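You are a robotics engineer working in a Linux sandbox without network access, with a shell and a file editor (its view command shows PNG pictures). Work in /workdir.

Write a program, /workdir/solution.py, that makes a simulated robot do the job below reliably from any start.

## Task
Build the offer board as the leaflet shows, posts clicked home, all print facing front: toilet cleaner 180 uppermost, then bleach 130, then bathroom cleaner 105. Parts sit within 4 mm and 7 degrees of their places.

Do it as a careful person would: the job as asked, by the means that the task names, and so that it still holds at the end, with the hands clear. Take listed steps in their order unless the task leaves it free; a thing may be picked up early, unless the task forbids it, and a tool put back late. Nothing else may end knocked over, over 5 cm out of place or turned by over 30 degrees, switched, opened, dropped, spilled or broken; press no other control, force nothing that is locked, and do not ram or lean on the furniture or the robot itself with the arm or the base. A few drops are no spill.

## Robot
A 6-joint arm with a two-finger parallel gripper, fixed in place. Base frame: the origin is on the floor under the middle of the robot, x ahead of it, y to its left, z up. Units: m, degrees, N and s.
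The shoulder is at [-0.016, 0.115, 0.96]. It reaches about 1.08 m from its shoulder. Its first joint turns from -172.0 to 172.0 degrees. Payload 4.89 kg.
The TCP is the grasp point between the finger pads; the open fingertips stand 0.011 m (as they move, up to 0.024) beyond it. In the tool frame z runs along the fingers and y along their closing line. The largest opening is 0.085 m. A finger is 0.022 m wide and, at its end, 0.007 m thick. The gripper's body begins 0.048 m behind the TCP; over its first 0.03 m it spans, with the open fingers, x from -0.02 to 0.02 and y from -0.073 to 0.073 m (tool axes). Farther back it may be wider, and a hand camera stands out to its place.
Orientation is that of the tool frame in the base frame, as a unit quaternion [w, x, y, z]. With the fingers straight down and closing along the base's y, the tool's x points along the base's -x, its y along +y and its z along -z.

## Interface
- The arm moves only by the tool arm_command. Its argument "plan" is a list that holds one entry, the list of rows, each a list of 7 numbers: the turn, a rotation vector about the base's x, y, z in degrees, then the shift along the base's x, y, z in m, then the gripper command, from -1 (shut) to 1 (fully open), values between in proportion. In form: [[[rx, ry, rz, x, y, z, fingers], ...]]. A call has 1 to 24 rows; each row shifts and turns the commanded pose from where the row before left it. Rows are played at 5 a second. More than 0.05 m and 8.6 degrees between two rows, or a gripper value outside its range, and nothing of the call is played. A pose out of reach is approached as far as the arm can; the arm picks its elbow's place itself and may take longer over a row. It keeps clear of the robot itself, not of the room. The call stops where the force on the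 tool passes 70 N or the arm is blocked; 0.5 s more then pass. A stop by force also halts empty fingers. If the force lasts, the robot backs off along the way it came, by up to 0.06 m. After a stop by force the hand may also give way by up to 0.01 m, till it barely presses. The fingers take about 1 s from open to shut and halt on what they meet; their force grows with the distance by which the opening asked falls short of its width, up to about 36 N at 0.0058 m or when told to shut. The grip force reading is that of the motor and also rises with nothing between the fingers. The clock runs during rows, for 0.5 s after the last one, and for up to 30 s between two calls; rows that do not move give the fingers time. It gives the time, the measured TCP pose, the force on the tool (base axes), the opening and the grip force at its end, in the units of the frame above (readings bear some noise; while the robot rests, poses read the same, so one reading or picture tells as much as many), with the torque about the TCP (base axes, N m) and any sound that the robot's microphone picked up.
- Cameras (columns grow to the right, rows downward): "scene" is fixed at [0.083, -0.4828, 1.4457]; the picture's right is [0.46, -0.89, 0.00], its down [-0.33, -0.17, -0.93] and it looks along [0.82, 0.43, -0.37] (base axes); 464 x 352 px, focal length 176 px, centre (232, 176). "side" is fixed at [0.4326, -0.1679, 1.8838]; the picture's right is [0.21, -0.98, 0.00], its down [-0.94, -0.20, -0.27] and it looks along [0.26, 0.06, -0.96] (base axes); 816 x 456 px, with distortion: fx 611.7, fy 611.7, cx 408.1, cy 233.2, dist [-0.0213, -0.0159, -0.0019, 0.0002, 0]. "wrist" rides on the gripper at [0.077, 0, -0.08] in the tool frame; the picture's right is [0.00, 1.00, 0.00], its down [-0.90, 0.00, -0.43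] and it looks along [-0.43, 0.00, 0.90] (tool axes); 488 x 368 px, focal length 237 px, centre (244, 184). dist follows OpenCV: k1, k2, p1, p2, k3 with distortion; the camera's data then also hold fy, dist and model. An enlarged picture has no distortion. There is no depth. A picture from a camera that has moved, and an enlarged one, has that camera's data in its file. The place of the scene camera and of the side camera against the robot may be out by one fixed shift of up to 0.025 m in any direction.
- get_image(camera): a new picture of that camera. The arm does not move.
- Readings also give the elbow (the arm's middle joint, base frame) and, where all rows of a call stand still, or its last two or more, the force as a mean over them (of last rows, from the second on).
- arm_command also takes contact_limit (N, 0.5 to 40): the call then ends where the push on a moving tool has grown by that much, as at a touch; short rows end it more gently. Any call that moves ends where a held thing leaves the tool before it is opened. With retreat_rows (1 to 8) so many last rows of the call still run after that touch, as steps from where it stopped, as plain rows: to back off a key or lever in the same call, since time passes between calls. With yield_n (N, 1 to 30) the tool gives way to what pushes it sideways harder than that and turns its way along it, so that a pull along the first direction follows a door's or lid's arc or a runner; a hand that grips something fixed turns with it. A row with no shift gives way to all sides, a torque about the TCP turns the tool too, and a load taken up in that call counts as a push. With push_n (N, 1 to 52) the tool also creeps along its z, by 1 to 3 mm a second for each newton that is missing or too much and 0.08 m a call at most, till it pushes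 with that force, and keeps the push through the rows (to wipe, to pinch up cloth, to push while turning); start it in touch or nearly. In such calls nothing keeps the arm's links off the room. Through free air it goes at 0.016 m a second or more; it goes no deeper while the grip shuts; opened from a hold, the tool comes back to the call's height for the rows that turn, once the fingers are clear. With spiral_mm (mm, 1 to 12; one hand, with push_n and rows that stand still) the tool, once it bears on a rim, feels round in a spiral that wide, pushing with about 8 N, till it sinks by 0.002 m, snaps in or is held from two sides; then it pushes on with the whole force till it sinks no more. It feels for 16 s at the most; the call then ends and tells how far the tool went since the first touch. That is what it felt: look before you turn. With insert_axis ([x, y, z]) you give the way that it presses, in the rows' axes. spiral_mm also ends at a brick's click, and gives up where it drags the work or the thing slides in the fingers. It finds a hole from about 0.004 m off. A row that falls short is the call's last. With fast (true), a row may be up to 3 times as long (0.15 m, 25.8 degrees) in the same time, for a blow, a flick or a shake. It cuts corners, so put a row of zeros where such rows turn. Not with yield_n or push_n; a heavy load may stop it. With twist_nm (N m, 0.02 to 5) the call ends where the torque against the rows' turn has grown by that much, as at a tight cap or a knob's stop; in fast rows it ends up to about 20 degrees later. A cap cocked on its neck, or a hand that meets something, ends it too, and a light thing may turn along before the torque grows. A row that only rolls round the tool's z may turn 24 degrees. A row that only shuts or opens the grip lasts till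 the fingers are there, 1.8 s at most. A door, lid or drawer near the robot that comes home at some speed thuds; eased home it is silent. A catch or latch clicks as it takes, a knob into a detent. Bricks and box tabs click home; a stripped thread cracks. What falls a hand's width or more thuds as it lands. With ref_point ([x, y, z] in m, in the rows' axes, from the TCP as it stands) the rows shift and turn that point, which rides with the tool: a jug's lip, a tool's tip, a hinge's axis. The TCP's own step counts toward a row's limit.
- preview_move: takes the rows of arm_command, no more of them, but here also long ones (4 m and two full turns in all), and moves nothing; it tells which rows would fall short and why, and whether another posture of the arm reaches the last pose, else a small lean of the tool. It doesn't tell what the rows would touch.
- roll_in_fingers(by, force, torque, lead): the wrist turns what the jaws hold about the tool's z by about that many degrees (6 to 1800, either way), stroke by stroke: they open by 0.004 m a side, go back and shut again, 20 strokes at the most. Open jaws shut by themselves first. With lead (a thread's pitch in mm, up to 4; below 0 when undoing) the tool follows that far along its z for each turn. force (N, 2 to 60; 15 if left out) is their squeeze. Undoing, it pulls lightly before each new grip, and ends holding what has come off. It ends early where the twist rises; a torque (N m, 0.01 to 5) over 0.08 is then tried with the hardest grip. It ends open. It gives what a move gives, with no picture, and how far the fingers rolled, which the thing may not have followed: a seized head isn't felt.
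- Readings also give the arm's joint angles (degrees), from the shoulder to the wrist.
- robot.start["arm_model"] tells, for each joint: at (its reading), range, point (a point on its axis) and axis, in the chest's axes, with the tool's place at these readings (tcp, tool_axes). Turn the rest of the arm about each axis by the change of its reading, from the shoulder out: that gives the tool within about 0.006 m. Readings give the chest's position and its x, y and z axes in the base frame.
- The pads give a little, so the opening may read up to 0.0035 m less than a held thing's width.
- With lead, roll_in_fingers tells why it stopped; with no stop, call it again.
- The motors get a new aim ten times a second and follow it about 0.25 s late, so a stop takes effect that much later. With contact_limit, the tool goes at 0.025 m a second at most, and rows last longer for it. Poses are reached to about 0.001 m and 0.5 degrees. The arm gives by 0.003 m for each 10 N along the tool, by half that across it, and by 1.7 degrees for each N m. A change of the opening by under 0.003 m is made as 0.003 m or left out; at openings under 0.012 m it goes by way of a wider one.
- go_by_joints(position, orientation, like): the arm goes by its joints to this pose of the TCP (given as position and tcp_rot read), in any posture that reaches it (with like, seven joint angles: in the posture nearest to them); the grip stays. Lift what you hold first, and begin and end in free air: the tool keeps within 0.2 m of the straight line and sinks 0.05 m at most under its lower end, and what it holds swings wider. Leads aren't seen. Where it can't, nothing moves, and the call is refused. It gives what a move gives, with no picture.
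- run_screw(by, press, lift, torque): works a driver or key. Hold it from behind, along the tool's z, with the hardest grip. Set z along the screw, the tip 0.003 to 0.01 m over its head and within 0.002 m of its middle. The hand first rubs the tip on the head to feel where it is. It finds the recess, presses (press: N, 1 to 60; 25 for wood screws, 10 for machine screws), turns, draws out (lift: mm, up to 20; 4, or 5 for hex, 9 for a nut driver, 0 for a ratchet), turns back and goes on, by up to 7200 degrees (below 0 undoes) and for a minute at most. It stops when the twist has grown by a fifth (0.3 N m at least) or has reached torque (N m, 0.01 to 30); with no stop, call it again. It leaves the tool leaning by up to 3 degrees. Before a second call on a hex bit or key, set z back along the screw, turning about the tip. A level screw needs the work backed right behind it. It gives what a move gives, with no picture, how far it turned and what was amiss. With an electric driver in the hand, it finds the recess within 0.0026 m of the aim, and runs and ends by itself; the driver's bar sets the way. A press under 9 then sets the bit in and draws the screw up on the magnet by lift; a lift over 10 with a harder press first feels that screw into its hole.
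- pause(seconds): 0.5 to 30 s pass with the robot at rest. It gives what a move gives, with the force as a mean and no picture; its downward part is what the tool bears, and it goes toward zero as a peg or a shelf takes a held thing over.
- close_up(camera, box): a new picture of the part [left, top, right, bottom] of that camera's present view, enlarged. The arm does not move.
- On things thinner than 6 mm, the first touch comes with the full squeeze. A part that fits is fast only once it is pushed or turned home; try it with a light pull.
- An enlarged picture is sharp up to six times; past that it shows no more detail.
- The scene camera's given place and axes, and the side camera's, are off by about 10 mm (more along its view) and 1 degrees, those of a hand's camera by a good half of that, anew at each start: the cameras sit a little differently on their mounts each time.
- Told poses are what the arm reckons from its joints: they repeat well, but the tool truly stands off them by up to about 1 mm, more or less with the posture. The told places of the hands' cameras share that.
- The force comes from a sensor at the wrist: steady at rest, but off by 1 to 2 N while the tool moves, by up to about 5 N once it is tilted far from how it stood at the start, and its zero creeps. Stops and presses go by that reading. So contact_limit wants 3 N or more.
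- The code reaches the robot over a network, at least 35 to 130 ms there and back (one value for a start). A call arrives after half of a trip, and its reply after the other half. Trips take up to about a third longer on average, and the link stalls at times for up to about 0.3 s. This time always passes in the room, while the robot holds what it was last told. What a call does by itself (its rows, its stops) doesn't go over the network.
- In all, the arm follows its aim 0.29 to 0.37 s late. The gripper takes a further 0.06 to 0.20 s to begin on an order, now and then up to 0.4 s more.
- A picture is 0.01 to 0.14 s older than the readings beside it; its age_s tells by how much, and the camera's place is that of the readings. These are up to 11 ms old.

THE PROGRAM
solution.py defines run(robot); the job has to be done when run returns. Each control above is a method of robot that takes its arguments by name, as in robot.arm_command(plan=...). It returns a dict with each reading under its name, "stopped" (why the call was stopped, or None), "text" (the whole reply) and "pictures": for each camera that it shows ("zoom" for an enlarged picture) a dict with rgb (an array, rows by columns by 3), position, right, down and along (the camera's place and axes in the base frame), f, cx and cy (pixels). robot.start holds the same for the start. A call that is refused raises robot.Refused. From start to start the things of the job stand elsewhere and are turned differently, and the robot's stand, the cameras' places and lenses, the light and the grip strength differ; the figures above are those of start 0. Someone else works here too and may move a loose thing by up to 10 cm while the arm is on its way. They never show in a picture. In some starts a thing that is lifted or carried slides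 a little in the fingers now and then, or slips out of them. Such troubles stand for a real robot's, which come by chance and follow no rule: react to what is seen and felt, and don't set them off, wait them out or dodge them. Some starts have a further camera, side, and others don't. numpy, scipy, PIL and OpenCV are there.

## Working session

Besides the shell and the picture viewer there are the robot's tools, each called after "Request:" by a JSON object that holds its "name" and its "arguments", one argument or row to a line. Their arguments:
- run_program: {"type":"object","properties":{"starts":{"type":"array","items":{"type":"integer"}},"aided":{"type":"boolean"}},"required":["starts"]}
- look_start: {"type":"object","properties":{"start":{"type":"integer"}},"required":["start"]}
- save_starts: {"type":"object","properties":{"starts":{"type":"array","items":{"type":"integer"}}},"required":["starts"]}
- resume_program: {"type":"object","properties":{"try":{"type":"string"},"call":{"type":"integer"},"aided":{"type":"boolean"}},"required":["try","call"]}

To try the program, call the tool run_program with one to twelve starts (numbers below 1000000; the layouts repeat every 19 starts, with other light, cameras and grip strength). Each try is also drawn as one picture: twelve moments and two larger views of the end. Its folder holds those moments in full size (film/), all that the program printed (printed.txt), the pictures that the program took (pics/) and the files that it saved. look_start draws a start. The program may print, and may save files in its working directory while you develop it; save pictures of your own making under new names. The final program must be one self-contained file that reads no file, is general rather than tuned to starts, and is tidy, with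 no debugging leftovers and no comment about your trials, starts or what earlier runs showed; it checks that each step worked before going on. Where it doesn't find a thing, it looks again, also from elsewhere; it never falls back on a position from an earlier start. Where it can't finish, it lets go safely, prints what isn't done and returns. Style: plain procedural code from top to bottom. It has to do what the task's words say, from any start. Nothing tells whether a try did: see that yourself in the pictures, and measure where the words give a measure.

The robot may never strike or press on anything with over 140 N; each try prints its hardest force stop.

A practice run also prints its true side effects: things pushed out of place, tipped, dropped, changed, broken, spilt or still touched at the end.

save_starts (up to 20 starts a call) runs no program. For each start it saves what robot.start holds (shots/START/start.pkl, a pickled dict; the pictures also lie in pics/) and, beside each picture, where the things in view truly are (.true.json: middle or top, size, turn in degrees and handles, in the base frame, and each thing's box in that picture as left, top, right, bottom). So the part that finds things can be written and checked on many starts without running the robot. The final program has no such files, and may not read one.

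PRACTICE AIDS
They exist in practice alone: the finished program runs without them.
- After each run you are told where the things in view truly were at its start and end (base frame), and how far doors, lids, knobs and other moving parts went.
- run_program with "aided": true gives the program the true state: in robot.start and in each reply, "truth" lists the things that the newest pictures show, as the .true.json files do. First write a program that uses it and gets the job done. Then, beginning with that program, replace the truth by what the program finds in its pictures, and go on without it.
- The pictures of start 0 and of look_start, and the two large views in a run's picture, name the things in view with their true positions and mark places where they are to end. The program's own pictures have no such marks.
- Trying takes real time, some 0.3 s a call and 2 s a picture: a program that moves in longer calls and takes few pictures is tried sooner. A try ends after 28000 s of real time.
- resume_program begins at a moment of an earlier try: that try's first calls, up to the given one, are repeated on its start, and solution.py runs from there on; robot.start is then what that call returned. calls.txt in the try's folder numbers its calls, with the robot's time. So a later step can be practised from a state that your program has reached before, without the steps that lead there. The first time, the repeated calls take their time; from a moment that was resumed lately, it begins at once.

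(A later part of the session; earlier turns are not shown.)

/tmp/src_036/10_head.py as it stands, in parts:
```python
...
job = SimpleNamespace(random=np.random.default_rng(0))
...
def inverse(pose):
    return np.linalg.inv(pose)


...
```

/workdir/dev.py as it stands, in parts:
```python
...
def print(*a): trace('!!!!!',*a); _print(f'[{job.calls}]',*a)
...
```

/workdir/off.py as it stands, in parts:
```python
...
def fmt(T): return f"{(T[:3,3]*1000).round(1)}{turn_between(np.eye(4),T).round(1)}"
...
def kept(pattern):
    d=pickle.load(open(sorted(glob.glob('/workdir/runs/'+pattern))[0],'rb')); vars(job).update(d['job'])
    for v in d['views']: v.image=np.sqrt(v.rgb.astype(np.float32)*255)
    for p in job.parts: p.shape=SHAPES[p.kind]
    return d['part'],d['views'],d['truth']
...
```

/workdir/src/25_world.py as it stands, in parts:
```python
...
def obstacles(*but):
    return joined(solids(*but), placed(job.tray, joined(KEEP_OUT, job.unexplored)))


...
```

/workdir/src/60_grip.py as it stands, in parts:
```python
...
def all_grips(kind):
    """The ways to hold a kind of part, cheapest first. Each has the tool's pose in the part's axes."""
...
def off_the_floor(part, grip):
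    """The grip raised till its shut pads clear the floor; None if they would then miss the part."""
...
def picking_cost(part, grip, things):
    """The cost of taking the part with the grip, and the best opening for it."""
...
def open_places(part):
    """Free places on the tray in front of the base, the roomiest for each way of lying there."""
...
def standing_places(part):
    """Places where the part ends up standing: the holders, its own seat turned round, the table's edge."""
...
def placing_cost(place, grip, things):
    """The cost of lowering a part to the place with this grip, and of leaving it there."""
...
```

Request:
{"name": "run_program", "arguments": {
  "starts": [100,101,102,103,104,105,106,107,108,109],
  "aided": true
}}

```text
start 100: the program ran to its end; ended at 4039 s after 1749 calls; force stops 0; side effects: none; picture: runs/037_start100/film.png
truly, at the start (base frame, m): orange offer panel middle [0.672, 0.183, 0.774], turned -90.0 degrees; figure one tile middle [0.645, -0.345, 0.771], turned -90.0 degrees; figure zero tile middle [0.693, -0.403, 0.771], turned -90.0 degrees; figure five tile middle [0.597, -0.461, 0.771], turned -90.0 degrees; blue offer panel middle [0.75, 0.183, 0.774], turned -90.0 degrees; figure one tile middle [0.597, -0.287, 0.771], turned -90.0 degrees; figure three tile middle [0.645, -0.461, 0.771], turned -90.0 degrees; figure zero tile middle [0.693, -0.345, 0.771], turned -90.0 degrees; teal offer panel middle [0.583, 0.146, 0.774], turned 82.0 degrees; figure one tile middle [0.693, -0.461, 0.771], turned -90.0 degrees; figure eight tile middle [0.597, -0.403, 0.771], turned -90.0 degrees; figure zero tile middle [0.645, -0.287, 0.771], turned -90.0 degrees; yellow header panel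 middle [0.842, 0.183, 0.777], turned -90.0 degrees; post cap middle [0.578, -0.009, 0.757], turned 58.0 degrees; post cap middle [0.669, -0.2, 0.757], turned -115.0 degrees; red star middle [0.612, -0.102, 0.788], turned -90.0 degrees
truly, at the end (base frame, m): orange offer panel middle [0.75, -0.101, 0.796], turned -90.0 degrees; figure one tile middle [0.744, -0.104, 0.844], turned -90.0 degrees; figure zero tile middle [0.74, -0.172, 0.844], turned -90.0 degrees; figure five tile middle [0.742, -0.171, 0.794], turned -90.0 degrees; blue offer panel middle [0.749, -0.102, 0.846], turned -90.0 degrees; figure one tile middle [0.742, -0.103, 0.794], turned -90.0 degrees; figure three tile middle [0.74, -0.138, 0.844], turned -90.0 degrees; figure zero tile middle [0.74, -0.137, 0.794], turned -90.0 degrees; teal offer panel middle [0.749, -0.102, 0.896], turned -90.0 degrees; figure one tile middle [0.74, -0.105, 0.894], turned -90.0 degrees; figure eight tile middle [0.696, -0.169, 0.751], turned -2.0 degrees; figure zero tile middle [0.688, -0.13, 0.751], turned -99.0 degrees; yellow header panel middle [0.762, -0.101, 0.948], turned -90.0 degrees; post cap middle [0.763, -0.213, 0.97], turned -90.0 degrees; post cap middle [0.762, 0.009, 0.97], turned -90.0 degrees; red star middle [0.762, -0.101, 1.0], turned -90.0 degrees
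 it does not go in
[411] bathroom cleaner panel: the hand met something
[451] figure 1 for the bathroom cleaner: forced drop
[539] figure 0 for the bathroom cleaner: forced drop
[650] figure 5 for the bathroom cleaner: forced drop
[729] bleach panel: forced drop
[995] bleach panel: it does not go in
[1172] figure 8 for the toilet cleaner: forced drop
[1187] figure 8 for the toilet cleaner: there is no way to take hold of it
[1195] figure 8 for the toilet cleaner: there is no way to take hold of it
[1203] figure 8 for the toilet cleaner: there is no way to take hold of it
[1211] figure 8 for the toilet cleaner: there is no way to take hold of it
[1219] figure 8 for the toilet cleaner: there is no way to take hold of it
[1227] figure 8 for the toilet cleaner: there is no way to take hold of it
[1235] figure 8 for the toilet cleaner: there is no way to take hold of it
[1243] figure 8 for the toilet cleaner: there is no way to take hold of it
[1251] figure 8 for the toilet cleaner: there is no way to take hold of it
[1259] figure 8 for the toilet cleaner: there is no way to take hold of it
[1267] figure 8 for the toilet cleaner: there is no way to take hold of it
[1268] figure 0 for the toilet cleaner: there is no way to take hold of it
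[1316] figure 0 for the toilet cleaner: there is no way to take hold of it
[1332] figure 0 for the toilet cleaner: there is no way to take hold of it
[1340] figure 0 for the toilet cleaner: there is no way to take hold of it
[1354] figure 0 for the toilet cleaner: there is no way to take hold of it
[1368] figure 0 for the toilet cleaner: there is no way to take hold of it
[1382] figure 0 for the toilet cleaner: there is no way to take hold of it
[1400] figure 0 for the toilet cleaner: there is no way to take hold of it
[1450] figure 0 for the toilet cleaner: there is no way to take hold of it
[1466] figure 0 for the toilet cleaner: there is no way to take hold of it
[1482] figure 0 for the toilet cleaner: there is no way to take hold of it
[1498] figure 0 for the toilet cleaner: there is no way to take hold of it
[1508] header: forced drop
[1560] cap of the left post: forced drop
[1606] cap of the right post: forced drop
[1649] star: forced drop
[1688] star: it does not show in the fingers as expected
[1719] star: it is no longer where it was
[1748] Not done: figure 8 for the toilet cleaner is not in place, figure 0 for the toilet cleaner is not in place
{'arm_command': 3159.3, 'all': 3941, 'close_up': 143.1, 'get_image': 0.4}

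start 101: the program ran to its end; ended at 2310 s after 890 calls; force stops 0; side effects: pressed on wallx- with the arm or base; picture: runs/037_start101/film.png
truly, at the start (base frame, m): orange offer panel middle [0.622, 0.283, 0.774], turned -90.0 degrees; figure one tile middle [0.595, -0.245, 0.771], turned -90.0 degrees; figure zero tile middle [0.643, -0.303, 0.771], turned -90.0 degrees; figure five tile middle [0.547, -0.361, 0.771], turned -90.0 degrees; blue offer panel middle [0.7, 0.283, 0.774], turned -90.0 degrees; figure one tile middle [0.547, -0.187, 0.771], turned -90.0 degrees; figure three tile middle [0.595, -0.361, 0.771], turned -90.0 degrees; figure zero tile middle [0.643, -0.245, 0.771], turned -90.0 degrees; teal offer panel middle [0.525, 0.331, 0.774], turned 85.0 degrees; figure one tile middle [0.643, -0.361, 0.771], turned -90.0 degrees; figure eight tile middle [0.547, -0.303, 0.771], turned -90.0 degrees; figure zero tile middle [0.595, -0.187, 0.771], turned -90.0 degrees; yellow header panel middle [0.792, 0.283, 0.777], turned -90.0 degrees; post cap middle [0.792, 0.09, 0.757], turned 159.0 degrees; post cap middle [0.601, -0.128, 0.757], turned 148.0 degrees; red star middle [0.562, -0.002, 0.788], turned -90.0 degrees
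truly, at the end (base frame, m): orange offer panel middle [0.699, -0.002, 0.796], turned -90.0 degrees; figure one tile middle [0.691, -0.004, 0.844], turned -90.0 degrees; figure zero tile middle [0.689, -0.073, 0.893], turned -90.0 degrees; figure five tile middle [0.69, -0.072, 0.794], turned -90.0 degrees; blue offer panel middle [0.699, -0.002, 0.846], turned -90.0 degrees; figure one tile middle [0.69, -0.004, 0.794], turned -90.0 degrees; figure three tile middle [0.689, -0.038, 0.843], turned -90.0 degrees; figure zero tile middle [0.689, -0.072, 0.843], turned -90.0 degrees; teal offer panel middle [0.699, -0.002, 0.896], turned -90.0 degrees; figure one tile middle [0.689, -0.004, 0.893], turned -90.0 degrees; figure eight tile middle [0.689, -0.039, 0.893], turned -90.0 degrees; figure zero tile middle [0.69, -0.038, 0.794], turned -90.0 degrees; yellow header panel middle [0.712, -0.003, 0.948], turned -90.0 degrees; post cap middle [0.712, -0.113, 0.97], turned 90.0 degrees; post cap middle [0.712, 0.109, 0.97], turned 90.0 degrees; red star middle [0.71, -0.003, 1.0], turned -90.0 degrees
[233] bleach panel: forced drop
[302] figure 1 for the bleach: forced drop
[419] toilet cleaner panel: forced drop
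[503] figure 0 for the toilet cleaner: forced drop
[542] figure 0 for the toilet cleaner: there is no way to take hold of it
[551] figure 0 for the toilet cleaner: there is no way to take hold of it
[559] figure 0 for the toilet cleaner: there is no way to take hold of it
[567] figure 0 for the toilet cleaner: there is no way to take hold of it
[596] figure 0 for the toilet cleaner: the hand met something
[603] figure 0 for the toilet cleaner: the arm was stopped on its way
[611] figure 0 for the toilet cleaner: the hand met something
[618] figure 0 for the toilet cleaner: the arm was stopped on its way
[626] figure 0 for the toilet cleaner: the hand met something
[633] figure 0 for the toilet cleaner: the arm was stopped on its way
[641] figure 0 for the toilet cleaner: the hand met something
[651] header: forced drop
[725] cap of the right post: forced drop
[746] cap of the right post: it slipped out of the fingers
[813] star: forced drop
[849] star: it slipped out of the fingers
[889] Not done: figure 0 for the toilet cleaner is not in place
{'arm_command': 1928.3, 'all': 2416, 'close_up': 103.5, 'get_image': 0.4}

start 102: the program ran to its end; ended at 573 s after 218 calls; force stops 0; side effects: none; picture: runs/037_start102/film.png
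truly, at the start (base frame, m): orange offer panel middle [0.522, 0.333, 0.774], turned -90.0 degrees; figure one tile middle [0.495, -0.195, 0.771], turned -90.0 degrees; figure zero tile middle [0.543, -0.253, 0.771], turned -90.0 degrees; figure five tile middle [0.447, -0.311, 0.771], turned -90.0 degrees; blue offer panel middle [0.625, 0.35, 0.774], turned -108.0 degrees; figure one tile middle [0.447, -0.137, 0.771], turned -90.0 degrees; figure three tile middle [0.495, -0.311, 0.771], turned -90.0 degrees; figure zero tile middle [0.543, -0.195, 0.771], turned -90.0 degrees; teal offer panel middle [0.434, 0.368, 0.774], turned 81.0 degrees; figure one tile middle [0.543, -0.311, 0.771], turned -90.0 degrees; figure eight tile middle [0.447, -0.253, 0.771], turned -90.0 degrees; figure zero tile middle [0.495, -0.137, 0.771], turned -90.0 degrees; yellow header panel middle [0.692, 0.333, 0.777], turned -90.0 degrees; post cap middle [0.423, 0.208, 0.757], turned 117.0 degrees; post cap middle [0.392, -0.075, 0.752], turned -87.0 degrees; red star middle [0.462, 0.048, 0.788], turned -90.0 degrees
truly, at the end (base frame, m): orange offer panel middle [0.546, 0.31, 0.764], turned -90.0 degrees; figure one tile middle [0.495, -0.195, 0.771], turned -90.0 degrees; figure zero tile middle [0.543, -0.253, 0.771], turned -90.0 degrees; figure five tile middle [0.447, -0.311, 0.771], turned -90.0 degrees; blue offer panel middle [0.625, 0.35, 0.774], turned -108.0 degrees; figure one tile middle [0.447, -0.137, 0.771], turned -90.0 degrees; figure three tile middle [0.495, -0.311, 0.771], turned -90.0 degrees; figure zero tile middle [0.543, -0.195, 0.771], turned -90.0 degrees; teal offer panel middle [0.434, 0.368, 0.774], turned 81.0 degrees; figure one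 tile middle [0.543, -0.311, 0.771], turned -90.0 degrees; figure eight tile middle [0.447, -0.253, 0.771], turned -90.0 degrees; figure zero tile middle [0.495, -0.137, 0.771], turned -90.0 degrees; yellow header panel middle [0.692, 0.333, 0.777], turned -90.0 degrees; post cap middle [0.423, 0.208, 0.757], turned 117.0 degrees; post cap middle [0.392, -0.075, 0.752], turned -87.0 degrees; red star middle [0.462, 0.048, 0.788], turned -90.0 degrees
[120] bathroom cleaner panel: forced drop
[135] bathroom cleaner panel: there is no way to take hold of it
[143] bathroom cleaner panel: there is no way to take hold of it
[151] bathroom cleaner panel: there is no way to take hold of it
[159] bathroom cleaner panel: there is no way to take hold of it
[167] bathroom cleaner panel: there is no way to take hold of it
[175] bathroom cleaner panel: there is no way to take hold of it
[183] bathroom cleaner panel: there is no way to take hold of it
[191] bathroom cleaner panel: there is no way to take hold of it
[199] bathroom cleaner panel: there is no way to take hold of it
[207] bathroom cleaner panel: there is no way to take hold of it
[215] bathroom cleaner panel: there is no way to take hold of it
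[217] Not done: bathroom cleaner panel is not in place, figure 1 for the bathroom cleaner is not in place, figure 0 for the bathroom cleaner is not in place, figure 5 for the bathroom cleaner is not in place, bleach panel is not in place, figure 1 for the bleach is not in place, figure 3 for the bleach is not in place, figure 0 for the bleach is not in place, toilet cleaner panel is not in place, figure 1 for the toilet cleaner is not in place, figure 8 for the toilet cleaner is not in place, figure 0 for the toilet cleaner is not in place, header is not in place, cap of the left post is not in place, cap of the right post is not in place, star is not in place
{'arm_command': 412.2, 'all': 709, 'close_up': 30.0, 'get_image': 0.4}

start 103: the program ran to its end; ended at 3371 s after 1445 calls; force stops 0; side effects: none; picture: runs/037_start103/film.png
truly, at the start (base frame, m): orange offer panel middle [0.501, 0.149, 0.774], turned 95.0 degrees; figure one tile middle [0.495, -0.345, 0.771], turned -90.0 degrees; figure zero tile middle [0.543, -0.403, 0.771], turned -90.0 degrees; figure five tile middle [0.447, -0.461, 0.771], turned -90.0 degrees; blue offer panel middle [0.607, 0.156, 0.774], turned 114.0 degrees; figure one tile middle [0.447, -0.287, 0.771], turned -90.0 degrees; figure three tile middle [0.495, -0.461, 0.771], turned -90.0 degrees; figure zero tile middle [0.543, -0.345, 0.771], turned -90.0 degrees; teal offer panel middle [0.431, 0.14, 0.774], turned -89.0 degrees; figure one tile middle [0.543, -0.461, 0.771], turned -90.0 degrees; figure eight tile middle [0.447, -0.403, 0.771], turned -90.0 degrees; figure zero tile middle [0.495, -0.287, 0.771], turned -90.0 degrees; yellow header panel middle [0.692, 0.183, 0.777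], turned -90.0 degrees; post cap middle [0.423, -0.03, 0.757], turned 75.0 degrees; post cap middle [0.505, -0.231, 0.757], turned -41.0 degrees; red star middle [0.462, -0.102, 0.788], turned -90.0 degrees
truly, at the end (base frame, m): orange offer panel middle [0.6, -0.103, 0.796], turned -90.0 degrees; figure one tile middle [0.592, -0.105, 0.794], turned -90.0 degrees; figure zero tile middle [0.545, -0.346, 0.775], turned 90.0 degrees; figure five tile middle [0.592, -0.173, 0.794], turned -90.0 degrees; blue offer panel middle [0.6, -0.102, 0.846], turned -90.0 degrees; figure one tile middle [0.437, -0.357, 0.771], turned -178.0 degrees; figure three tile middle [0.59, -0.138, 0.843], turned -90.0 degrees; figure zero tile middle [0.59, -0.172, 0.843], turned -90.0 degrees; teal offer panel middle [0.6, -0.102, 0.896], turned -90.0 degrees; figure one tile middle [0.59, -0.104, 0.843], turned -90.0 degrees; figure eight tile middle [0.59, -0.139, 0.893], turned -90.0 degrees; figure zero tile middle [0.59, -0.139, 0.794], turned -90.0 degrees; yellow header panel middle [0.612, -0.103, 0.948], turned -90.0 degrees; post cap middle [0.613, -0.213, 0.97], turned 90.0 degrees; post cap middle [0.613, 0.009, 0.97], turned -90.0 degrees; red star middle [0.611, -0.103, 1.0], turned -90.0 degrees
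[138] figure 1 for the bathroom cleaner: forced drop
[203] figure 5 for the bathroom cleaner: forced drop
[337] figure 1 for the bleach: forced drop
[435] figure 0 for the bleach: forced drop
[519] toilet cleaner panel: forced drop
[566] figure 1 for the toilet cleaner: there is no way to take hold of it
[574] figure 1 for the toilet cleaner: there is no way to take hold of it
[582] figure 1 for the toilet cleaner: there is no way to take hold of it
[590] figure 1 for the toilet cleaner: there is no way to take hold of it
[598] figure 1 for the toilet cleaner: there is no way to take hold of it
[606] figure 1 for the toilet cleaner: there is no way to take hold of it
[614] figure 1 for the toilet cleaner: there is no way to take hold of it
[622] figure 1 for the toilet cleaner: there is no way to take hold of it
[630] figure 1 for the toilet cleaner: there is no way to take hold of it
[638] figure 1 for the toilet cleaner: there is no way to take hold of it
[646] figure 1 for the toilet cleaner: there is no way to take hold of it
[654] figure 1 for the toilet cleaner: there is no way to take hold of it
[662] figure 8 for the toilet cleaner: forced drop
[826] figure 8 for the toilet cleaner: it does not go in
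[1052] figure 0 for the toilet cleaner: forced drop
[1200] figure 0 for the toilet cleaner: it does not go in
[1245] figure 0 for the toilet cleaner: there is no way to take hold of it
[1253] figure 0 for the toilet cleaner: there is no way to take hold of it
[1261] figure 0 for the toilet cleaner: there is no way to take hold of it
[1269] figure 0 for the toilet cleaner: there is no way to take hold of it
[1277] figure 0 for the toilet cleaner: there is no way to take hold of it
[1285] figure 0 for the toilet cleaner: there is no way to take hold of it
[1293] figure 0 for the toilet cleaner: there is no way to take hold of it
[1301] figure 0 for the toilet cleaner: there is no way to take hold of it
[1309] figure 0 for the toilet cleaner: there is no way to take hold of it
[1319] header: forced drop
[1444] Not done: figure 1 for the toilet cleaner is not in place, figure 0 for the toilet cleaner is not in place
{'arm_command': 3096.3, 'all': 3729, 'close_up': 134.8, 'get_image': 0.4}

start 104: the program ran to its end; ended at 527 s after 204 calls; force stops 0; side effects: none; picture: runs/037_start104/film.png
truly, at the start (base frame, m): orange offer panel middle [0.667, 0.155, 0.774], turned 95.0 degrees; figure one tile middle [0.645, -0.395, 0.771], turned -90.0 degrees; figure zero tile middle [0.693, -0.453, 0.771], turned -90.0 degrees; figure five tile middle [0.597, -0.511, 0.771], turned -90.0 degrees; blue offer panel middle [0.761, 0.191, 0.774], turned 97.0 degrees; figure one tile middle [0.597, -0.337, 0.771], turned -90.0 degrees; figure three tile middle [0.645, -0.511, 0.771], turned -90.0 degrees; figure zero tile middle [0.693, -0.395, 0.771], turned -90.0 degrees; teal offer panel middle [0.551, 0.095, 0.772], turned -78.0 degrees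; figure one tile middle [0.693, -0.511, 0.771], turned -90.0 degrees; figure eight tile middle [0.597, -0.453, 0.771], turned -90.0 degrees; figure zero tile middle [0.645, -0.337, 0.771], turned -90.0 degrees; yellow header panel middle [0.842, 0.133, 0.777], turned -90.0 degrees; post cap middle [0.867, -0.119, 0.757], turned -119.0 degrees; post cap middle [0.657, -0.251, 0.757], turned 178.0 degrees; red star middle [0.612, -0.152, 0.788], turned -90.0 degrees
truly, at the end (base frame, m): orange offer panel middle [0.667, 0.155, 0.774], turned 95.0 degrees; figure one tile middle [0.645, -0.395, 0.771], turned -90.0 degrees; figure zero tile middle [0.693, -0.453, 0.771], turned -90.0 degrees; figure five tile middle [0.597, -0.511, 0.771], turned -90.0 degrees; blue offer panel middle [0.761, 0.191, 0.774], turned 97.0 degrees; figure one tile middle [0.597, -0.337, 0.771], turned -90.0 degrees; figure three tile middle [0.645, -0.511, 0.771], turned -90.0 degrees; figure zero tile middle [0.693, -0.395, 0.771], turned -90.0 degrees; teal offer panel middle [0.551, 0.095, 0.772], turned -78.0 degrees; figure one tile middle [0.693, -0.511, 0.771], turned -90.0 degrees; figure eight tile middle [0.597, -0.453, 0.771], turned -90.0 degrees; figure zero tile middle [0.645, -0.337, 0.771], turned -90.0 degrees; yellow header panel middle [0.842, 0.133, 0.777], turned -90.0 degrees; post cap middle [0.631, -0.046, 0.757], turned 45.0 degrees; post cap middle [0.657, -0.251, 0.757], turned 178.0 degrees; red star middle [0.612, -0.152, 0.788], turned -90.0 degrees
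[70] left post: forced drop
[113] right post: there is no way to take hold of it
[121] right post: there is no way to take hold of it
[129] right post: there is no way to take hold of it
[137] right post: there is no way to take hold of it
[145] right post: there is no way to take hold of it
[153] right post: there is no way to take hold of it
[161] right post: there is no way to take hold of it
[169] right post: there is no way to take hold of it
[177] right post: there is no way to take hold of it
[185] right post: there is no way to take hold of it
[193] right post: there is no way to take hold of it
[201] right post: there is no way to take hold of it
[203] Not done: right post is not in place, bathroom cleaner panel is not in place, figure 1 for the bathroom cleaner is not in place, figure 0 for the bathroom cleaner is not in place, figure 5 for the bathroom cleaner is not in place, bleach panel is not in place, figure 1 for the bleach is not in place, figure 3 for the bleach is not in place, figure 0 for the bleach is not in place, toilet cleaner panel is not in place, figure 1 for the toilet cleaner is not in place, figure 8 for the toilet cleaner is not in place, figure 0 for the toilet cleaner is not in place, header is not in place, cap of the left post is not in place, cap of the right post is not in place, star is not in place
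{'arm_command': 371.0, 'all': 612, 'close_up': 26.7, 'get_image': 0.3}

start 105: the program ran to its end; ended at 642 s after 254 calls; force stops 0; side effects: none; picture: runs/037_start105/film.png
truly, at the start (base frame, m): orange offer panel middle [0.582, 0.35, 0.774], turned -73.0 degrees; figure one tile middle [0.545, -0.195, 0.771], turned -90.0 degrees; figure zero tile middle [0.593, -0.253, 0.771], turned -90.0 degrees; figure five tile middle [0.497, -0.311, 0.771], turned -90.0 degrees; blue offer panel middle [0.657, 0.36, 0.774], turned 91.0 degrees; figure one tile middle [0.497, -0.137, 0.771], turned -90.0 degrees; figure three tile middle [0.545, -0.311, 0.771], turned -90.0 degrees; figure zero tile middle [0.593, -0.195, 0.771], turned -90.0 degrees; teal offer panel middle [0.494, 0.333, 0.774], turned -90.0 degrees; figure one tile middle [0.593, -0.311, 0.771], turned -90.0 degrees; figure eight tile middle [0.497, -0.253, 0.771], turned -90.0 degrees; figure zero tile middle [0.545, -0.137, 0.771], turned -90.0 degrees; yellow header panel middle [0.742, 0.333, 0.777], turned -90.0 degrees; post cap middle [0.496, 0.179, 0.757], turned -77.0 degrees; post cap middle [0.496, -0.08, 0.757], turned 88.0 degrees; red star middle [0.512, 0.048, 0.788], turned -90.0 degrees
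truly, at the end (base frame, m): orange offer panel middle [0.578, 0.065, 0.754], turned -90.0 degrees; figure one tile middle [0.545, -0.195, 0.771], turned -90.0 degrees; figure zero tile middle [0.593, -0.252, 0.771], turned -90.0 degrees; figure five tile middle [0.497, -0.311, 0.771], turned -90.0 degrees; blue offer panel middle [0.657, 0.36, 0.774], turned 91.0 degrees; figure one tile middle [0.497, -0.137, 0.771], turned -90.0 degrees; figure three tile middle [0.545, -0.311, 0.771], turned -90.0 degrees; figure zero tile middle [0.593, -0.192, 0.774], turned -90.0 degrees; teal offer panel middle [0.494, 0.333, 0.774], turned -90.0 degrees; figure one tile middle [0.593, -0.311, 0.771], turned -90.0 degrees; figure eight tile middle [0.497, -0.254, 0.771], turned -90.0 degrees; figure zero tile middle [0.545, -0.137, 0.771], turned -90.0 degrees; yellow header panel middle [0.742, 0.333, 0.777], turned -90.0 degrees; post cap middle [0.496, 0.179, 0.757], turned -77.0 degrees; post cap middle [0.496, -0.08, 0.757], turned 88.0 degrees; red star middle [0.514, 0.048, 0.788], turned -90.0 degrees
[82] right post: forced drop
[156] bathroom cleaner panel: forced drop
[171] bathroom cleaner panel: there is no way to take hold of it
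[179] bathroom cleaner panel: there is no way to take hold of it
[187] bathroom cleaner panel: there is no way to take hold of it
[195] bathroom cleaner panel: there is no way to take hold of it
[203] bathroom cleaner panel: there is no way to take hold of it
[211] bathroom cleaner panel: there is no way to take hold of it
[219] bathroom cleaner panel: there is no way to take hold of it
[227] bathroom cleaner panel: there is no way to take hold of it
[235] bathroom cleaner panel: there is no way to take hold of it
[243] bathroom cleaner panel: there is no way to take hold of it
[251] bathroom cleaner panel: there is no way to take hold of it
[253] Not done: bathroom cleaner panel is not in place, figure 1 for the bathroom cleaner is not in place, figure 0 for the bathroom cleaner is not in place, figure 5 for the bathroom cleaner is not in place, bleach panel is not in place, figure 1 for the bleach is not in place, figure 3 for the bleach is not in place, figure 0 for the bleach is not in place, toilet cleaner panel is not in place, figure 1 for the toilet cleaner is not in place, figure 8 for the toilet cleaner is not in place, figure 0 for the toilet cleaner is not in place, header is not in place, cap of the left post is not in place, cap of the right post is not in place, star is not in place
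{'arm_command': 477.5, 'all': 760, 'close_up': 35.1, 'get_image': 0.4}

start 106: the program ran to its end; ended at 3005 s after 1227 calls; force stops 0; side effects: none; picture: runs/037_start106/film.png
truly, at the start (base frame, m): orange offer panel middle [0.556, 0.361, 0.774], turned -83.0 degrees; figure one tile middle [0.545, -0.245, 0.771], turned -90.0 degrees; figure zero tile middle [0.593, -0.303, 0.771], turned -90.0 degrees; figure five tile middle [0.497, -0.361, 0.771], turned -90.0 degrees; blue offer panel middle [0.65, 0.283, 0.774], turned -90.0 degrees; figure one tile middle [0.497, -0.187, 0.771], turned -90.0 degrees; figure three tile middle [0.545, -0.361, 0.771], turned -90.0 degrees; figure zero tile middle [0.593, -0.245, 0.771], turned -90.0 degrees; teal offer panel middle [0.426, 0.23, 0.755], turned 90.0 degrees; figure one tile middle [0.593, -0.361, 0.771], turned -90.0 degrees; figure eight tile middle [0.497, -0.303, 0.771], turned -90.0 degrees; figure zero tile middle [0.545, -0.187, 0.771], turned -90.0 degrees; yellow header panel middle [0.742, 0.283, 0.777], turned -90.0 degrees; post cap middle [0.557, 0.052, 0.757], turned -114.0 degrees; post cap middle [0.762, -0.098, 0.757], turned -159.0 degrees; red star middle [0.512, -0.002, 0.788], turned -90.0 degrees
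truly, at the end (base frame, m): orange offer panel middle [0.65, -0.003, 0.796], turned -90.0 degrees; figure one tile middle [0.639, -0.005, 0.844], turned -90.0 degrees; figure zero tile middle [0.496, -0.304, 0.775], turned -90.0 degrees; figure five tile middle [0.642, -0.073, 0.794], turned -91.0 degrees; blue offer panel middle [0.649, -0.003, 0.846], turned -90.0 degrees; figure one tile middle [0.642, -0.005, 0.794], turned -90.0 degrees; figure three tile middle [0.535, 0.111, 0.762], turned 172.0 degrees; figure zero tile middle [0.639, -0.073, 0.844], turned -90.0 degrees; teal offer panel middle [0.649, -0.002, 0.896], turned -90.0 degrees; figure one tile middle [0.643, -0.004, 0.894], turned -90.0 degrees; figure eight tile middle [0.525, -0.088, 0.762], turned -12.0 degrees; figure zero tile middle [0.644, -0.039, 0.794], turned -90.0 degrees; yellow header panel middle [0.662, -0.002, 0.948], turned -90.0 degrees; post cap middle [0.662, 0.109, 0.97], turned -90.0 degrees; post cap middle [0.662, -0.113, 0.97], turned -90.0 degrees; red star middle [0.66, -0.002, 1.0], turned -90.0 degrees
re is no way to take hold of it
[415] figure 3 for the bleach: there is no way to take hold of it
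[423] figure 3 for the bleach: there is no way to take hold of it
[431] figure 3 for the bleach: there is no way to take hold of it
[439] figure 3 for the bleach: there is no way to take hold of it
[447] figure 3 for the bleach: there is no way to take hold of it
[455] figure 3 for the bleach: there is no way to take hold of it
[463] figure 3 for the bleach: there is no way to take hold of it
[472] figure 0 for the bleach: forced drop
[590] figure 8 for the toilet cleaner: forced drop
[605] figure 8 for the toilet cleaner: there is no way to take hold of it
[613] figure 8 for the toilet cleaner: there is no way to take hold of it
[621] figure 8 for the toilet cleaner: there is no way to take hold of it
[629] figure 8 for the toilet cleaner: there is no way to take hold of it
[637] figure 8 for the toilet cleaner: there is no way to take hold of it
[645] figure 8 for the toilet cleaner: there is no way to take hold of it
[653] figure 8 for the toilet cleaner: there is no way to take hold of it
[661] figure 8 for the toilet cleaner: there is no way to take hold of it
[669] figure 8 for the toilet cleaner: there is no way to take hold of it
[677] figure 8 for the toilet cleaner: there is no way to take hold of it
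[685] figure 8 for the toilet cleaner: there is no way to take hold of it
[694] figure 0 for the toilet cleaner: forced drop
[834] figure 0 for the toilet cleaner: it does not go in
[928] figure 0 for the toilet cleaner: there is no way to take hold of it
[939] figure 0 for the toilet cleaner: there is no way to take hold of it
[950] figure 0 for the toilet cleaner: there is no way to take hold of it
[961] figure 0 for the toilet cleaner: there is no way to take hold of it
[972] figure 0 for the toilet cleaner: there is no way to take hold of it
[983] figure 0 for the toilet cleaner: there is no way to take hold of it
[994] figure 0 for the toilet cleaner: there is no way to take hold of it
[1005] figure 0 for the toilet cleaner: there is no way to take hold of it
[1016] figure 0 for the toilet cleaner: there is no way to take hold of it
[1026] header: forced drop
[1074] cap of the left post: forced drop
[1134] star: forced drop
[1226] Not done: figure 3 for the bleach is not in place, figure 8 for the toilet cleaner is not in place, figure 0 for the toilet cleaner is not in place
{'arm_command': 2693.9, 'all': 3313, 'close_up': 108.4, 'get_image': 0.4}

start 107: the program ran to its end; ended at 2878 s after 1136 calls; force stops 0; side effects: none; picture: runs/037_start107/film.png
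truly, at the start (base frame, m): orange offer panel middle [0.672, 0.233, 0.774], turned -90.0 degrees; figure one tile middle [0.645, -0.295, 0.771], turned -90.0 degrees; figure zero tile middle [0.693, -0.353, 0.771], turned -90.0 degrees; figure five tile middle [0.597, -0.411, 0.771], turned -90.0 degrees; blue offer panel middle [0.753, 0.309, 0.774], turned -96.0 degrees; figure one tile middle [0.597, -0.237, 0.771], turned -90.0 degrees; figure three tile middle [0.645, -0.411, 0.771], turned -90.0 degrees; figure zero tile middle [0.693, -0.295, 0.771], turned -90.0 degrees; teal offer panel middle [0.595, 0.283, 0.774], turned 79.0 degrees; figure one tile middle [0.693, -0.411, 0.771], turned -90.0 degrees; figure eight tile middle [0.597, -0.353, 0.771], turned -90.0 degrees; figure zero tile middle [0.645, -0.237, 0.771], turned -90.0 degrees; yellow header panel middle [0.842, 0.233, 0.777], turned -90.0 degrees; post cap middle [0.865, -0.01, 0.757], turned -27.0 degrees; post cap middle [0.888, -0.111, 0.755], turned -180.0 degrees; red star middle [0.612, -0.052, 0.788], turned -90.0 degrees
truly, at the end (base frame, m): orange offer panel middle [0.749, -0.053, 0.796], turned -90.0 degrees; figure one tile middle [0.739, -0.055, 0.843], turned -90.0 degrees; figure zero tile middle [0.739, -0.123, 0.893], turned -90.0 degrees; figure five tile middle [0.742, -0.123, 0.794], turned -90.0 degrees; blue offer panel middle [0.749, -0.053, 0.846], turned -90.0 degrees; figure one tile middle [0.74, -0.055, 0.794], turned -90.0 degrees; figure three tile middle [0.743, -0.089, 0.844], turned -90.0 degrees; figure zero tile middle [0.739, -0.123, 0.843], turned -90.0 degrees; teal offer panel middle [0.749, -0.053, 0.896], turned -90.0 degrees; figure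 one tile middle [0.602, -0.409, 0.779], turned -89.0 degrees; figure eight tile middle [0.739, -0.089, 0.893], turned -90.0 degrees; figure zero tile middle [0.74, -0.088, 0.794], turned -90.0 degrees; yellow header panel middle [0.761, -0.051, 0.948], turned -90.0 degrees; post cap middle [0.762, -0.163, 0.97], turned -90.0 degrees; post cap middle [0.762, 0.059, 0.97], turned 90.0 degrees; red star middle [0.76, -0.051, 1.0], turned -90.0 degrees
[144] bathroom cleaner panel: forced drop
[254] bleach panel: forced drop
[299] figure 1 for the bleach: forced drop
[323] figure 1 for the bleach: it slipped out of the fingers
[424] toilet cleaner panel: forced drop
[488] figure 1 for the toilet cleaner: it slipped out of the fingers
[628] figure 1 for the toilet cleaner: it does not go in
[642] figure 1 for the toilet cleaner: there is no way to take hold of it
[653] figure 1 for the toilet cleaner: there is no way to take hold of it
[664] figure 1 for the toilet cleaner: there is no way to take hold of it
[675] figure 1 for the toilet cleaner: there is no way to take hold of it
[686] figure 1 for the toilet cleaner: there is no way to take hold of it
[697] figure 1 for the toilet cleaner: there is no way to take hold of it
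[708] figure 1 for the toilet cleaner: there is no way to take hold of it
[719] figure 1 for the toilet cleaner: there is no way to take hold of it
[730] figure 1 for the toilet cleaner: there is no way to take hold of it
[741] figure 1 for the toilet cleaner: there is no way to take hold of it
[750] figure 8 for the toilet cleaner: forced drop
[833] header: forced drop
[905] cap of the left post: forced drop
[1080] cap of the right post: forced drop
[1135] Not done: figure 1 for the toilet cleaner is not in place
{'arm_command': 2638.5, 'all': 3199, 'close_up': 111.0, 'get_image': 0.4}

start 108: the program ran to its end; ended at 928 s after 347 calls; force stops 0; side effects: none; picture: runs/037_start108/film.png
truly, at the start (base frame, m): orange offer panel middle [0.584, 0.282, 0.774], turned 98.0 degrees; figure one tile middle [0.545, -0.295, 0.771], turned -90.0 degrees; figure zero tile middle [0.593, -0.353, 0.771], turned -90.0 degrees; figure five tile middle [0.497, -0.411, 0.771], turned -90.0 degrees; blue offer panel middle [0.65, 0.233, 0.774], turned -90.0 degrees; figure one tile middle [0.497, -0.237, 0.771], turned -90.0 degrees; figure three tile middle [0.545, -0.411, 0.771], turned -90.0 degrees; figure zero tile middle [0.593, -0.295, 0.771], turned -90.0 degrees; teal offer panel middle [0.444, 0.231, 0.765], turned -90.0 degrees; figure one tile middle [0.593, -0.411, 0.771], turned -90.0 degrees; figure eight tile middle [0.497, -0.353, 0.771], turned -90.0 degrees; figure zero tile middle [0.545, -0.237, 0.771], turned -90.0 degrees; yellow header panel middle [0.742, 0.233, 0.777], turned -90.0 degrees; post cap middle [0.472, 0.07, 0.757], turned 54.0 degrees; post cap middle [0.45, -0.158, 0.753], turned 98.0 degrees;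 red star middle [0.512, -0.052, 0.788], turned -90.0 degrees
truly, at the end (base frame, m): orange offer panel middle [0.584, 0.282, 0.774], turned 98.0 degrees; figure one tile middle [0.545, -0.295, 0.771], turned -90.0 degrees; figure zero tile middle [0.593, -0.353, 0.771], turned -90.0 degrees; figure five tile middle [0.497, -0.411, 0.771], turned -90.0 degrees; blue offer panel middle [0.65, 0.233, 0.774], turned -90.0 degrees; figure one tile middle [0.497, -0.237, 0.771], turned -90.0 degrees; figure three tile middle [0.545, -0.411, 0.771], turned -90.0 degrees; figure zero tile middle [0.593, -0.295, 0.771], turned -90.0 degrees; teal offer panel middle [0.444, 0.231, 0.765], turned -90.0 degrees; figure one tile middle [0.593, -0.411, 0.771], turned -90.0 degrees; figure eight tile middle [0.497, -0.353, 0.771], turned -90.0 degrees; figure zero tile middle [0.545, -0.237, 0.771], turned -90.0 degrees; yellow header panel middle [0.742, 0.233, 0.777], turned -90.0 degrees; post cap middle [0.472, 0.07, 0.757], turned 54.0 degrees; post cap middle [0.45, -0.158, 0.753], turned 97.0 degrees; red star middle [0.512, -0.052, 0.788], turned -90.0 degrees
[54] left post: forced drop
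[101] left post: it is nowhere to be seen
[123] left post: there is no free way for the arm
[149] left post: there is no free way for the arm
[175] left post: there is no free way for the arm
[199] left post: there is no free way for the arm
[230] left post: there is no free way for the arm
[256] left post: there is no free way for the arm
[282] left post: there is no free way for the arm
[309] left post: there is no free way for the arm
[333] left post: there is no free way for the arm
[346] Not done: left post is not in place, right post is not in place, bathroom cleaner panel is not in place, figure 1 for the bathroom cleaner is not in place, figure 0 for the bathroom cleaner is not in place, figure 5 for the bathroom cleaner is not in place, bleach panel is not in place, figure 1 for the bleach is not in place, figure 3 for the bleach is not in place, figure 0 for the bleach is not in place, toilet cleaner panel is not in place, figure 1 for the toilet cleaner is not in place, figure 8 for the toilet cleaner is not in place, figure 0 for the toilet cleaner is not in place, header is not in place, cap of the left post is not in place, cap of the right post is not in place, star is not in place
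{'arm_command': 704.0, 'all': 1072, 'close_up': 39.6, 'get_image': 0.4}

start 109: the program ran to its end; ended at 673 s after 254 calls; force stops 0; side effects: none; picture: runs/037_start109/film.png
truly, at the start (base frame, m): orange offer panel middle [0.672, 0.233, 0.774], turned -90.0 degrees; figure one tile middle [0.645, -0.295, 0.771], turned -90.0 degrees; figure zero tile middle [0.693, -0.353, 0.771], turned -90.0 degrees; figure five tile middle [0.597, -0.411, 0.771], turned -90.0 degrees; blue offer panel middle [0.773, 0.315, 0.774], turned -84.0 degrees; figure one tile middle [0.597, -0.237, 0.771], turned -90.0 degrees; figure three tile middle [0.645, -0.411, 0.771], turned -90.0 degrees; figure zero tile middle [0.693, -0.295, 0.771], turned -90.0 degrees; teal offer panel middle [0.594, 0.233, 0.774], turned -90.0 degrees; figure one tile middle [0.693, -0.411, 0.771], turned -90.0 degrees; figure eight tile middle [0.597, -0.353, 0.771], turned -90.0 degrees; figure zero tile middle [0.645, -0.237, 0.771], turned -90.0 degrees; yellow header panel middle [0.842, 0.233, 0.777], turned -90.0 degrees; post cap middle [0.627, 0.089, 0.757], turned -112.0 degrees; post cap middle [0.862, -0.122, 0.757], turned -28.0 degrees; red star middle [0.612, -0.052, 0.788], turned -90.0 degrees
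truly, at the end (base frame, m): orange offer panel middle [0.697, 0.138, 0.775], turned -98.0 degrees; figure one tile middle [0.645, -0.295, 0.771], turned -90.0 degrees; figure zero tile middle [0.693, -0.353, 0.771], turned -90.0 degrees; figure five tile middle [0.597, -0.411, 0.771], turned -90.0 degrees; blue offer panel middle [0.773, 0.315, 0.774], turned -84.0 degrees; figure one tile middle [0.597, -0.237, 0.771], turned -90.0 degrees; figure three tile middle [0.645, -0.411, 0.771], turned -90.0 degrees; figure zero tile middle [0.693, -0.295, 0.771], turned -90.0 degrees; teal offer panel middle [0.594, 0.233, 0.774], turned -90.0 degrees; figure one tile middle [0.693, -0.411, 0.771], turned -90.0 degrees; figure eight tile middle [0.597, -0.353, 0.771], turned -90.0 degrees; figure zero tile middle [0.645, -0.237, 0.771], turned -90.0 degrees; yellow header panel middle [0.842, 0.233, 0.777], turned -90.0 degrees; post cap middle [0.627, 0.089, 0.757], turned -112.0 degrees; post cap middle [0.862, -0.122, 0.757], turned -28.0 degrees; red star middle [0.612, -0.052, 0.788], turned -90.0 degrees
[82] right post: forced drop
[156] bathroom cleaner panel: forced drop
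[171] bathroom cleaner panel: there is no way to take hold of it
[179] bathroom cleaner panel: there is no way to take hold of it
[187] bathroom cleaner panel: there is no way to take hold of it
[195] bathroom cleaner panel: there is no way to take hold of it
[203] bathroom cleaner panel: there is no way to take hold of it
[211] bathroom cleaner panel: there is no way to take hold of it
[219] bathroom cleaner panel: there is no way to take hold of it
[227] bathroom cleaner panel: there is no way to take hold of it
[235] bathroom cleaner panel: there is no way to take hold of it
[243] bathroom cleaner panel: there is no way to take hold of it
[251] bathroom cleaner panel: there is no way to take hold of it
[253] Not done: bathroom cleaner panel is not in place, figure 1 for the bathroom cleaner is not in place, figure 0 for the bathroom cleaner is not in place, figure 5 for the bathroom cleaner is not in place, bleach panel is not in place, figure 1 for the bleach is not in place, figure 3 for the bleach is not in place, figure 0 for the bleach is not in place, toilet cleaner panel is not in place, figure 1 for the toilet cleaner is not in place, figure 8 for the toilet cleaner is not in place, figure 0 for the toilet cleaner is not in place, header is not in place, cap of the left post is not in place, cap of the right post is not in place, star is not in place
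{'arm_command': 481.3, 'all': 810, 'close_up': 36.9, 'get_image': 0.3}
```

```bash
cd /workdir && cat > /tmp/f1.py <<'E'
import re,glob,sys
for f in sorted(glob.glob(f'/workdir/runs/{sys.argv[1]}_*/log.txt')):
    L=open(f).read().split('\n'); seen=set(); last={}
    print(f.split('/')[-2])
    for l in L:
        m=re.match(r'\[(\d+)\] inspected (.*?) (\[.*|LOST)',l)
        if m: last[m[2]]=(m[1],m[3])
        m=re.match(r'\[(\d+)\] !!!!! (.*?): (.*)',l)
        if m and 'forced' not in m[3] and 'slipped' not in m[3] and 'Not done' not in m[2] and (m[2],m[3]) not in seen:
            seen.add((m[2],m[3])); print('  ',m[1],m[2][:22],'|',m[3][:22],'|',*last.get(m[2],''))
E
python /tmp/f1.py 037 | sed 's/ sure//; s/  */ /g'; grep -c "forced drop\|slipped" runs/037*/log.txt | tr '\n' ' '
```

```text
037_start100
 378 bathroom cleaner panel | it does not go in | 147 [-103.8 286.3 -20. ][-0.1 90. 0.1] err[ 1. 0. -1.] tilt 90/90
 411 bathroom cleaner panel | the hand met something | 391 [-224.8 -202.8 -29.9][-0.4 61.3 1. ] err[ 0. -1. -0.] tilt 61/62
 995 bleach panel | it does not go in | 744 [-102.5 59. -20. ][ 1.1 90. -1.1] err[ 1. -1. -1.] tilt 90/90
 1187 figure 8 for the toile | there is no way to tak | 1187 [-66.1 -86.4 -20. ][-68. 70.1 68. ] err[ 0. -1. -1.] tilt 90/90
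 1268 figure 0 for the toile | there is no way to tak |
 1688 star | it does not show in th | 1664 [-75.3 2.8 -20.7][-16.2 -79.4 -13.1] err[ 1. -1. -1.] tilt 81/82
 1719 star | it is no longer where | 1716 [ -0.2 0.4 192.4][ -10.3 0. -179.7] err[-0. -1. -1.] tilt 7/6
037_start101
 542 figure 0 for the toile | there is no way to tak | 542 [ 171.5 -404.1 -17.7][-87.3 0.5 -13.5] err[ 197. -315. -90.] tilt 87/9
 596 figure 0 for the toile | the hand met something | 581 LOST
 603 figure 0 for the toile | the arm was stopped on | 581 LOST
037_start102
 135 bathroom cleaner panel | there is no way to tak | 135 [-91. 261.3 -20. ][ 0.1 90. -0.1] err[ 1. -1. -0.] tilt 90/90
037_start103
 566 figure 1 for the toile | there is no way to tak | 566 [-172.6 -234.8 0.5][ 88.1 15.3 -20.5] err[ 1. -1. -1.] tilt 89/90
 826 figure 8 for the toile | it does not go in | 698 [-144.4 140.3 -20. ][-101. -41.6 -101. ] err[ 0. -1. -1.] tilt 90/90
 1200 figure 0 for the toile | it does not go in | 1067 [-95.4 -6.7 -20. ][ 54.2 -77.7 54.2] err[-0. -1. -1.] tilt 90/90
 1245 figure 0 for the toile | there is no way to tak | 1245 [ -65.9 -243.4 23.1][178.9 -0.3 -6.5] err[-0. -1. -2.] tilt 176/175
037_start104
 113 right post | there is no way to tak |
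037_start105
 171 bathroom cleaner panel | there is no way to tak | 171 [-72.4 16.6 11.2][ 0.1 -129.4 -0.1] err[ 0. -1. 2.] tilt 129/124
037_start106
 383 figure 3 for the bleac | there is no way to tak | 383 [-125.8 133.1 -9. ][90. -2.6 -2.6] err[ 1. -0. 0.] tilt 90/90
 605 figure 8 for the toile | there is no way to tak | 605 [-135.6 -105.8 -9. ][-90. -2.3 2.3] err[ 1. -0. 0.] tilt 90/90
 834 figure 0 for the toile | it does not go in | 709 [ -90. -305.6 -9.5][ 57.4 -74.3 57.7] err[-0. -0. 1.] tilt 89/90
 928 figure 0 for the toile | there is no way to tak | 928 [-167.9 -301.9 22.9][ -0.5 175.7 0. ] err[-0. -0. -1.] tilt 176/175
037_start107
 628 figure 1 for the toile | it does not go in | 503 [-106.9 -347.9 -8.9][125.1 -5. 124.7] err[-0. 1. 0.] tilt 90/90
 642 figure 1 for the toile | there is no way to tak | 642 [-161.1 -357.5 27. ][ 0.8 -180. 0. ] err[-1. -0. -2.] tilt 180/180
037_start108
 101 left post | it is nowhere to be se | 69 LOST
 123 left post | there is no free way f | 117 [ 23.4 194.3 -27.1][-71.6 66.8 65.9]
037_start109
 171 bathroom cleaner panel | there is no way to tak | 171 [-77.7 191.3 -21. ][ 3.9 56.1 -7.2] err[ 1. -1. -1.] tilt 56/56
runs/037_start100/log.txt:11 runs/037_start101/log.txt:9 runs/037_start102/log.txt:1 runs/037_start103/log.txt:8 runs/037_start104/log.txt:1 runs/037_start105/log.txt:2 runs/037_start106/log.txt:10 runs/037_start107/log.txt:10 runs/037_start108/log.txt:1 runs/037_start109/log.txt:2 
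```

```bash
cd /workdir && cat > /tmp/g1.py <<'E'
exec(open('/workdir/off.py').read())
def why(k):
    part,views,tr=kept(k)
    print(k,fmt(job.tray),fmt(inverse(job.tray)@part.pose))
    things=obstacles(part); n=[0,0,0]; ok=[]
    for g in all_grips(part.kind):
        if (part.pose@g.tool)[2,2]>=0.05: continue
        n[0]+=1
        g2=off_the_floor(part,g)
        if g2 is None: continue
        n[1]+=1
        c,o=picking_cost(part,g2,things)
        if c<np.inf: n[2]+=1; ok.append((g,g2))
    print('grips',n)
    st,ly=standing_places(part),open_places(part)
    print('places',len(st),len(ly))
    out={}
    for g,g2 in ok:
        a=sum(placing_cost(p,g2,things)<np.inf for p in st); b=sum(placing_cost(p,g2,things)<np.inf for p in ly)
        out.setdefault((g.width,tuple(g.point.round(3).tolist())),[]).append(f"{np.degrees(np.arccos(-(part.pose@g2.tool)[2,2])):.0f}:{a}/{b}")
    for k,v in out.items(): print('  ',k,' '.join(v)[:170])
for k in sys.argv[1:]: why(k)
E
python /tmp/g1.py 037_start106/k0383_inspect.pkl 037_start103/k0566_inspect.pkl 037_start107/k0642_inspect.pkl 037_start109/k0171_inspect.pkl 037_start104/k0121_inspect.pkl 037_start100/k1187_inspect.pkl 2>&1 | cut -c1-220
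```

```text
037_start106/k0383_inspect.pkl [662.3  -2.5 771.2][ 0.   0.  -0.1] [-126.   133.1   -9. ][90.  -2.4 -2.4]
grips [328, 136, 36]
places 10 32
   (0.004, (0.0, 0.0, 0.03)) 15:0/0 45:0/0 30:0/0 15:0/0 0:0/0 15:0/0 0:0/0 15:0/0 30:0/0 45:0/0 60:0/0
   (0.004, (0.0, 0.0, 0.034)) 15:0/0 45:0/0 30:0/0 15:0/0 0:0/0 15:0/0 0:0/0 15:0/0 30:0/0 45:0/0 60:0/0
   (0.004, (0.0, 0.0, 0.015)) 15:0/0 45:0/0 30:0/0 15:0/0 0:0/0 15:0/0 0:0/0 15:0/0 30:0/0 45:0/0 60:0/0
   (0.04, (0.0, 0.0, 0.02)) 30:0/0 15:0/0 0:0/0
037_start103/k0566_inspect.pkl [ 612.3 -102.3  769.9][ 0.  0. -0.] [-173.9 -234.6    2.2][ 89.5  15.8 -18.6]
grips [248, 140, 6]
places 14 32
   (0.004, (0.0, 0.0, 0.034)) 22:0/0 22:0/0
   (0.04, (0.0, 0.0, 0.02)) 63:0/0 63:0/0 58:0/0 58:0/0
037_start107/k0642_inspect.pkl [762.1 -51.6 770.1][0.  0.  0.1] [-162.5 -356.7  -11.9][   0.4   -0.  -179.6]
grips [316, 252, 177]
places 12 32
   (0.004, (0.0, 0.0, 0.03)) 0:12/0 0:12/0 5:12/0 5:12/0 5:12/0 5:12/0 10:12/0 10:12/0 10:12/0 10:12/0 15:12/0 15:12/0 15:12/0 15:12/0 20:12/0 20:12/0 20:12/0 20:12/0 25:12/0 25:12/0 25:12/0 25:12/0 
   (0.004, (0.0, 0.0, 0.034)) 0:12/0 0:12/0 5:12/0 5:12/0 5:12/0 5:12/0 10:12/0 10:12/0 10:12/0 10:12/0 15:12/0 15:12/0 15:12/0 15:12/0 20:12/0 20:12/0 20:12/0 20:12/0 25:12/0 25:12/0 25:12/0 25:12/0 
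   (0.004, (0.0, 0.0, 0.015)) 0:12/0 0:12/0 5:0/0 5:0/0 5:0/0 5:0/0 10:0/0 10:0/0 10:0/0 10:0/0 15:0/0 15:0/0 15:0/0 15:0/0 20:0/0 20:0/0 20:0/0 20:0/0 25:0/0 25:0/0 25:0/0 25:0/0 30:0/0 30:0/0 30:0/0
   (0.026, (0.0, 0.0, 0.03)) 0:12/0 0:12/0 5:12/0 5:12/0 5:12/0 5:12/0 10:12/0 10:12/0 10:12/0 10:12/0 15:12/0 15:12/0 15:12/0 15:12/0 20:12/0 20:12/0 20:12/0 20:12/0 25:12/0 25:12/0 25:12/0 25:12/0 
   (0.026, (0.0, 0.0, 0.022)) 0:12/0 0:12/0 5:12/0 5:12/0 5:12/0 5:12/0 10:12/0 10:12/0 10:12/0 10:12/0 15:12/0 15:12/0 15:12/0 15:12/0 20:12/0 20:12/0 20:12/0 20:12/0 25:12/0 25:12/0 25:12/0 25:12/0 
   (0.026, (0.0, 0.0, 0.01)) 0:0/0 0:0/0 5:0/0 5:0/0 5:0/0 5:0/0 10:0/0 10:0/0 10:0/0 10:0/0 15:0/0 15:0/0 15:0/0 15:0/0 20:0/0 20:0/0 20:0/0 20:0/0 25:0/0 25:0/0 25:0/0 25:0/0 30:0/0 30:0/0 30:0/0 3
037_start109/k0171_inspect.pkl [762.1 -52.1 769.8][0. 0. 0.] [-78.1 191.7 -20.8][ 3.8 56.6 -7.3]
grips [345, 339, 0]
places 19 4
037_start104/k0121_inspect.pkl [ 762.3 -150.7  770.3][0.  0.  0.1] [  44.4 -144.5  -13.1][-10.9  84.3  10.4]
grips [181, 161, 13]
places 4 0
   (0.024, (0.0, 0.0, 0.11)) 35:0/0 20:0/0 20:0/0 35:0/0 50:0/0
   (0.024, (0.0, 0.0, 0.07)) 10:0/0 35:0/0 20:0/0 5:0/0 5:0/0 20:0/0 35:0/0 50:0/0
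037_start100/k1187_inspect.pkl [ 762.6 -102.4  770.4][ 0.  0. -0.] [-66.1 -86.2 -20. ][-68.1  70.1  68. ]
grips [336, 36, 0]
places 18 32
```

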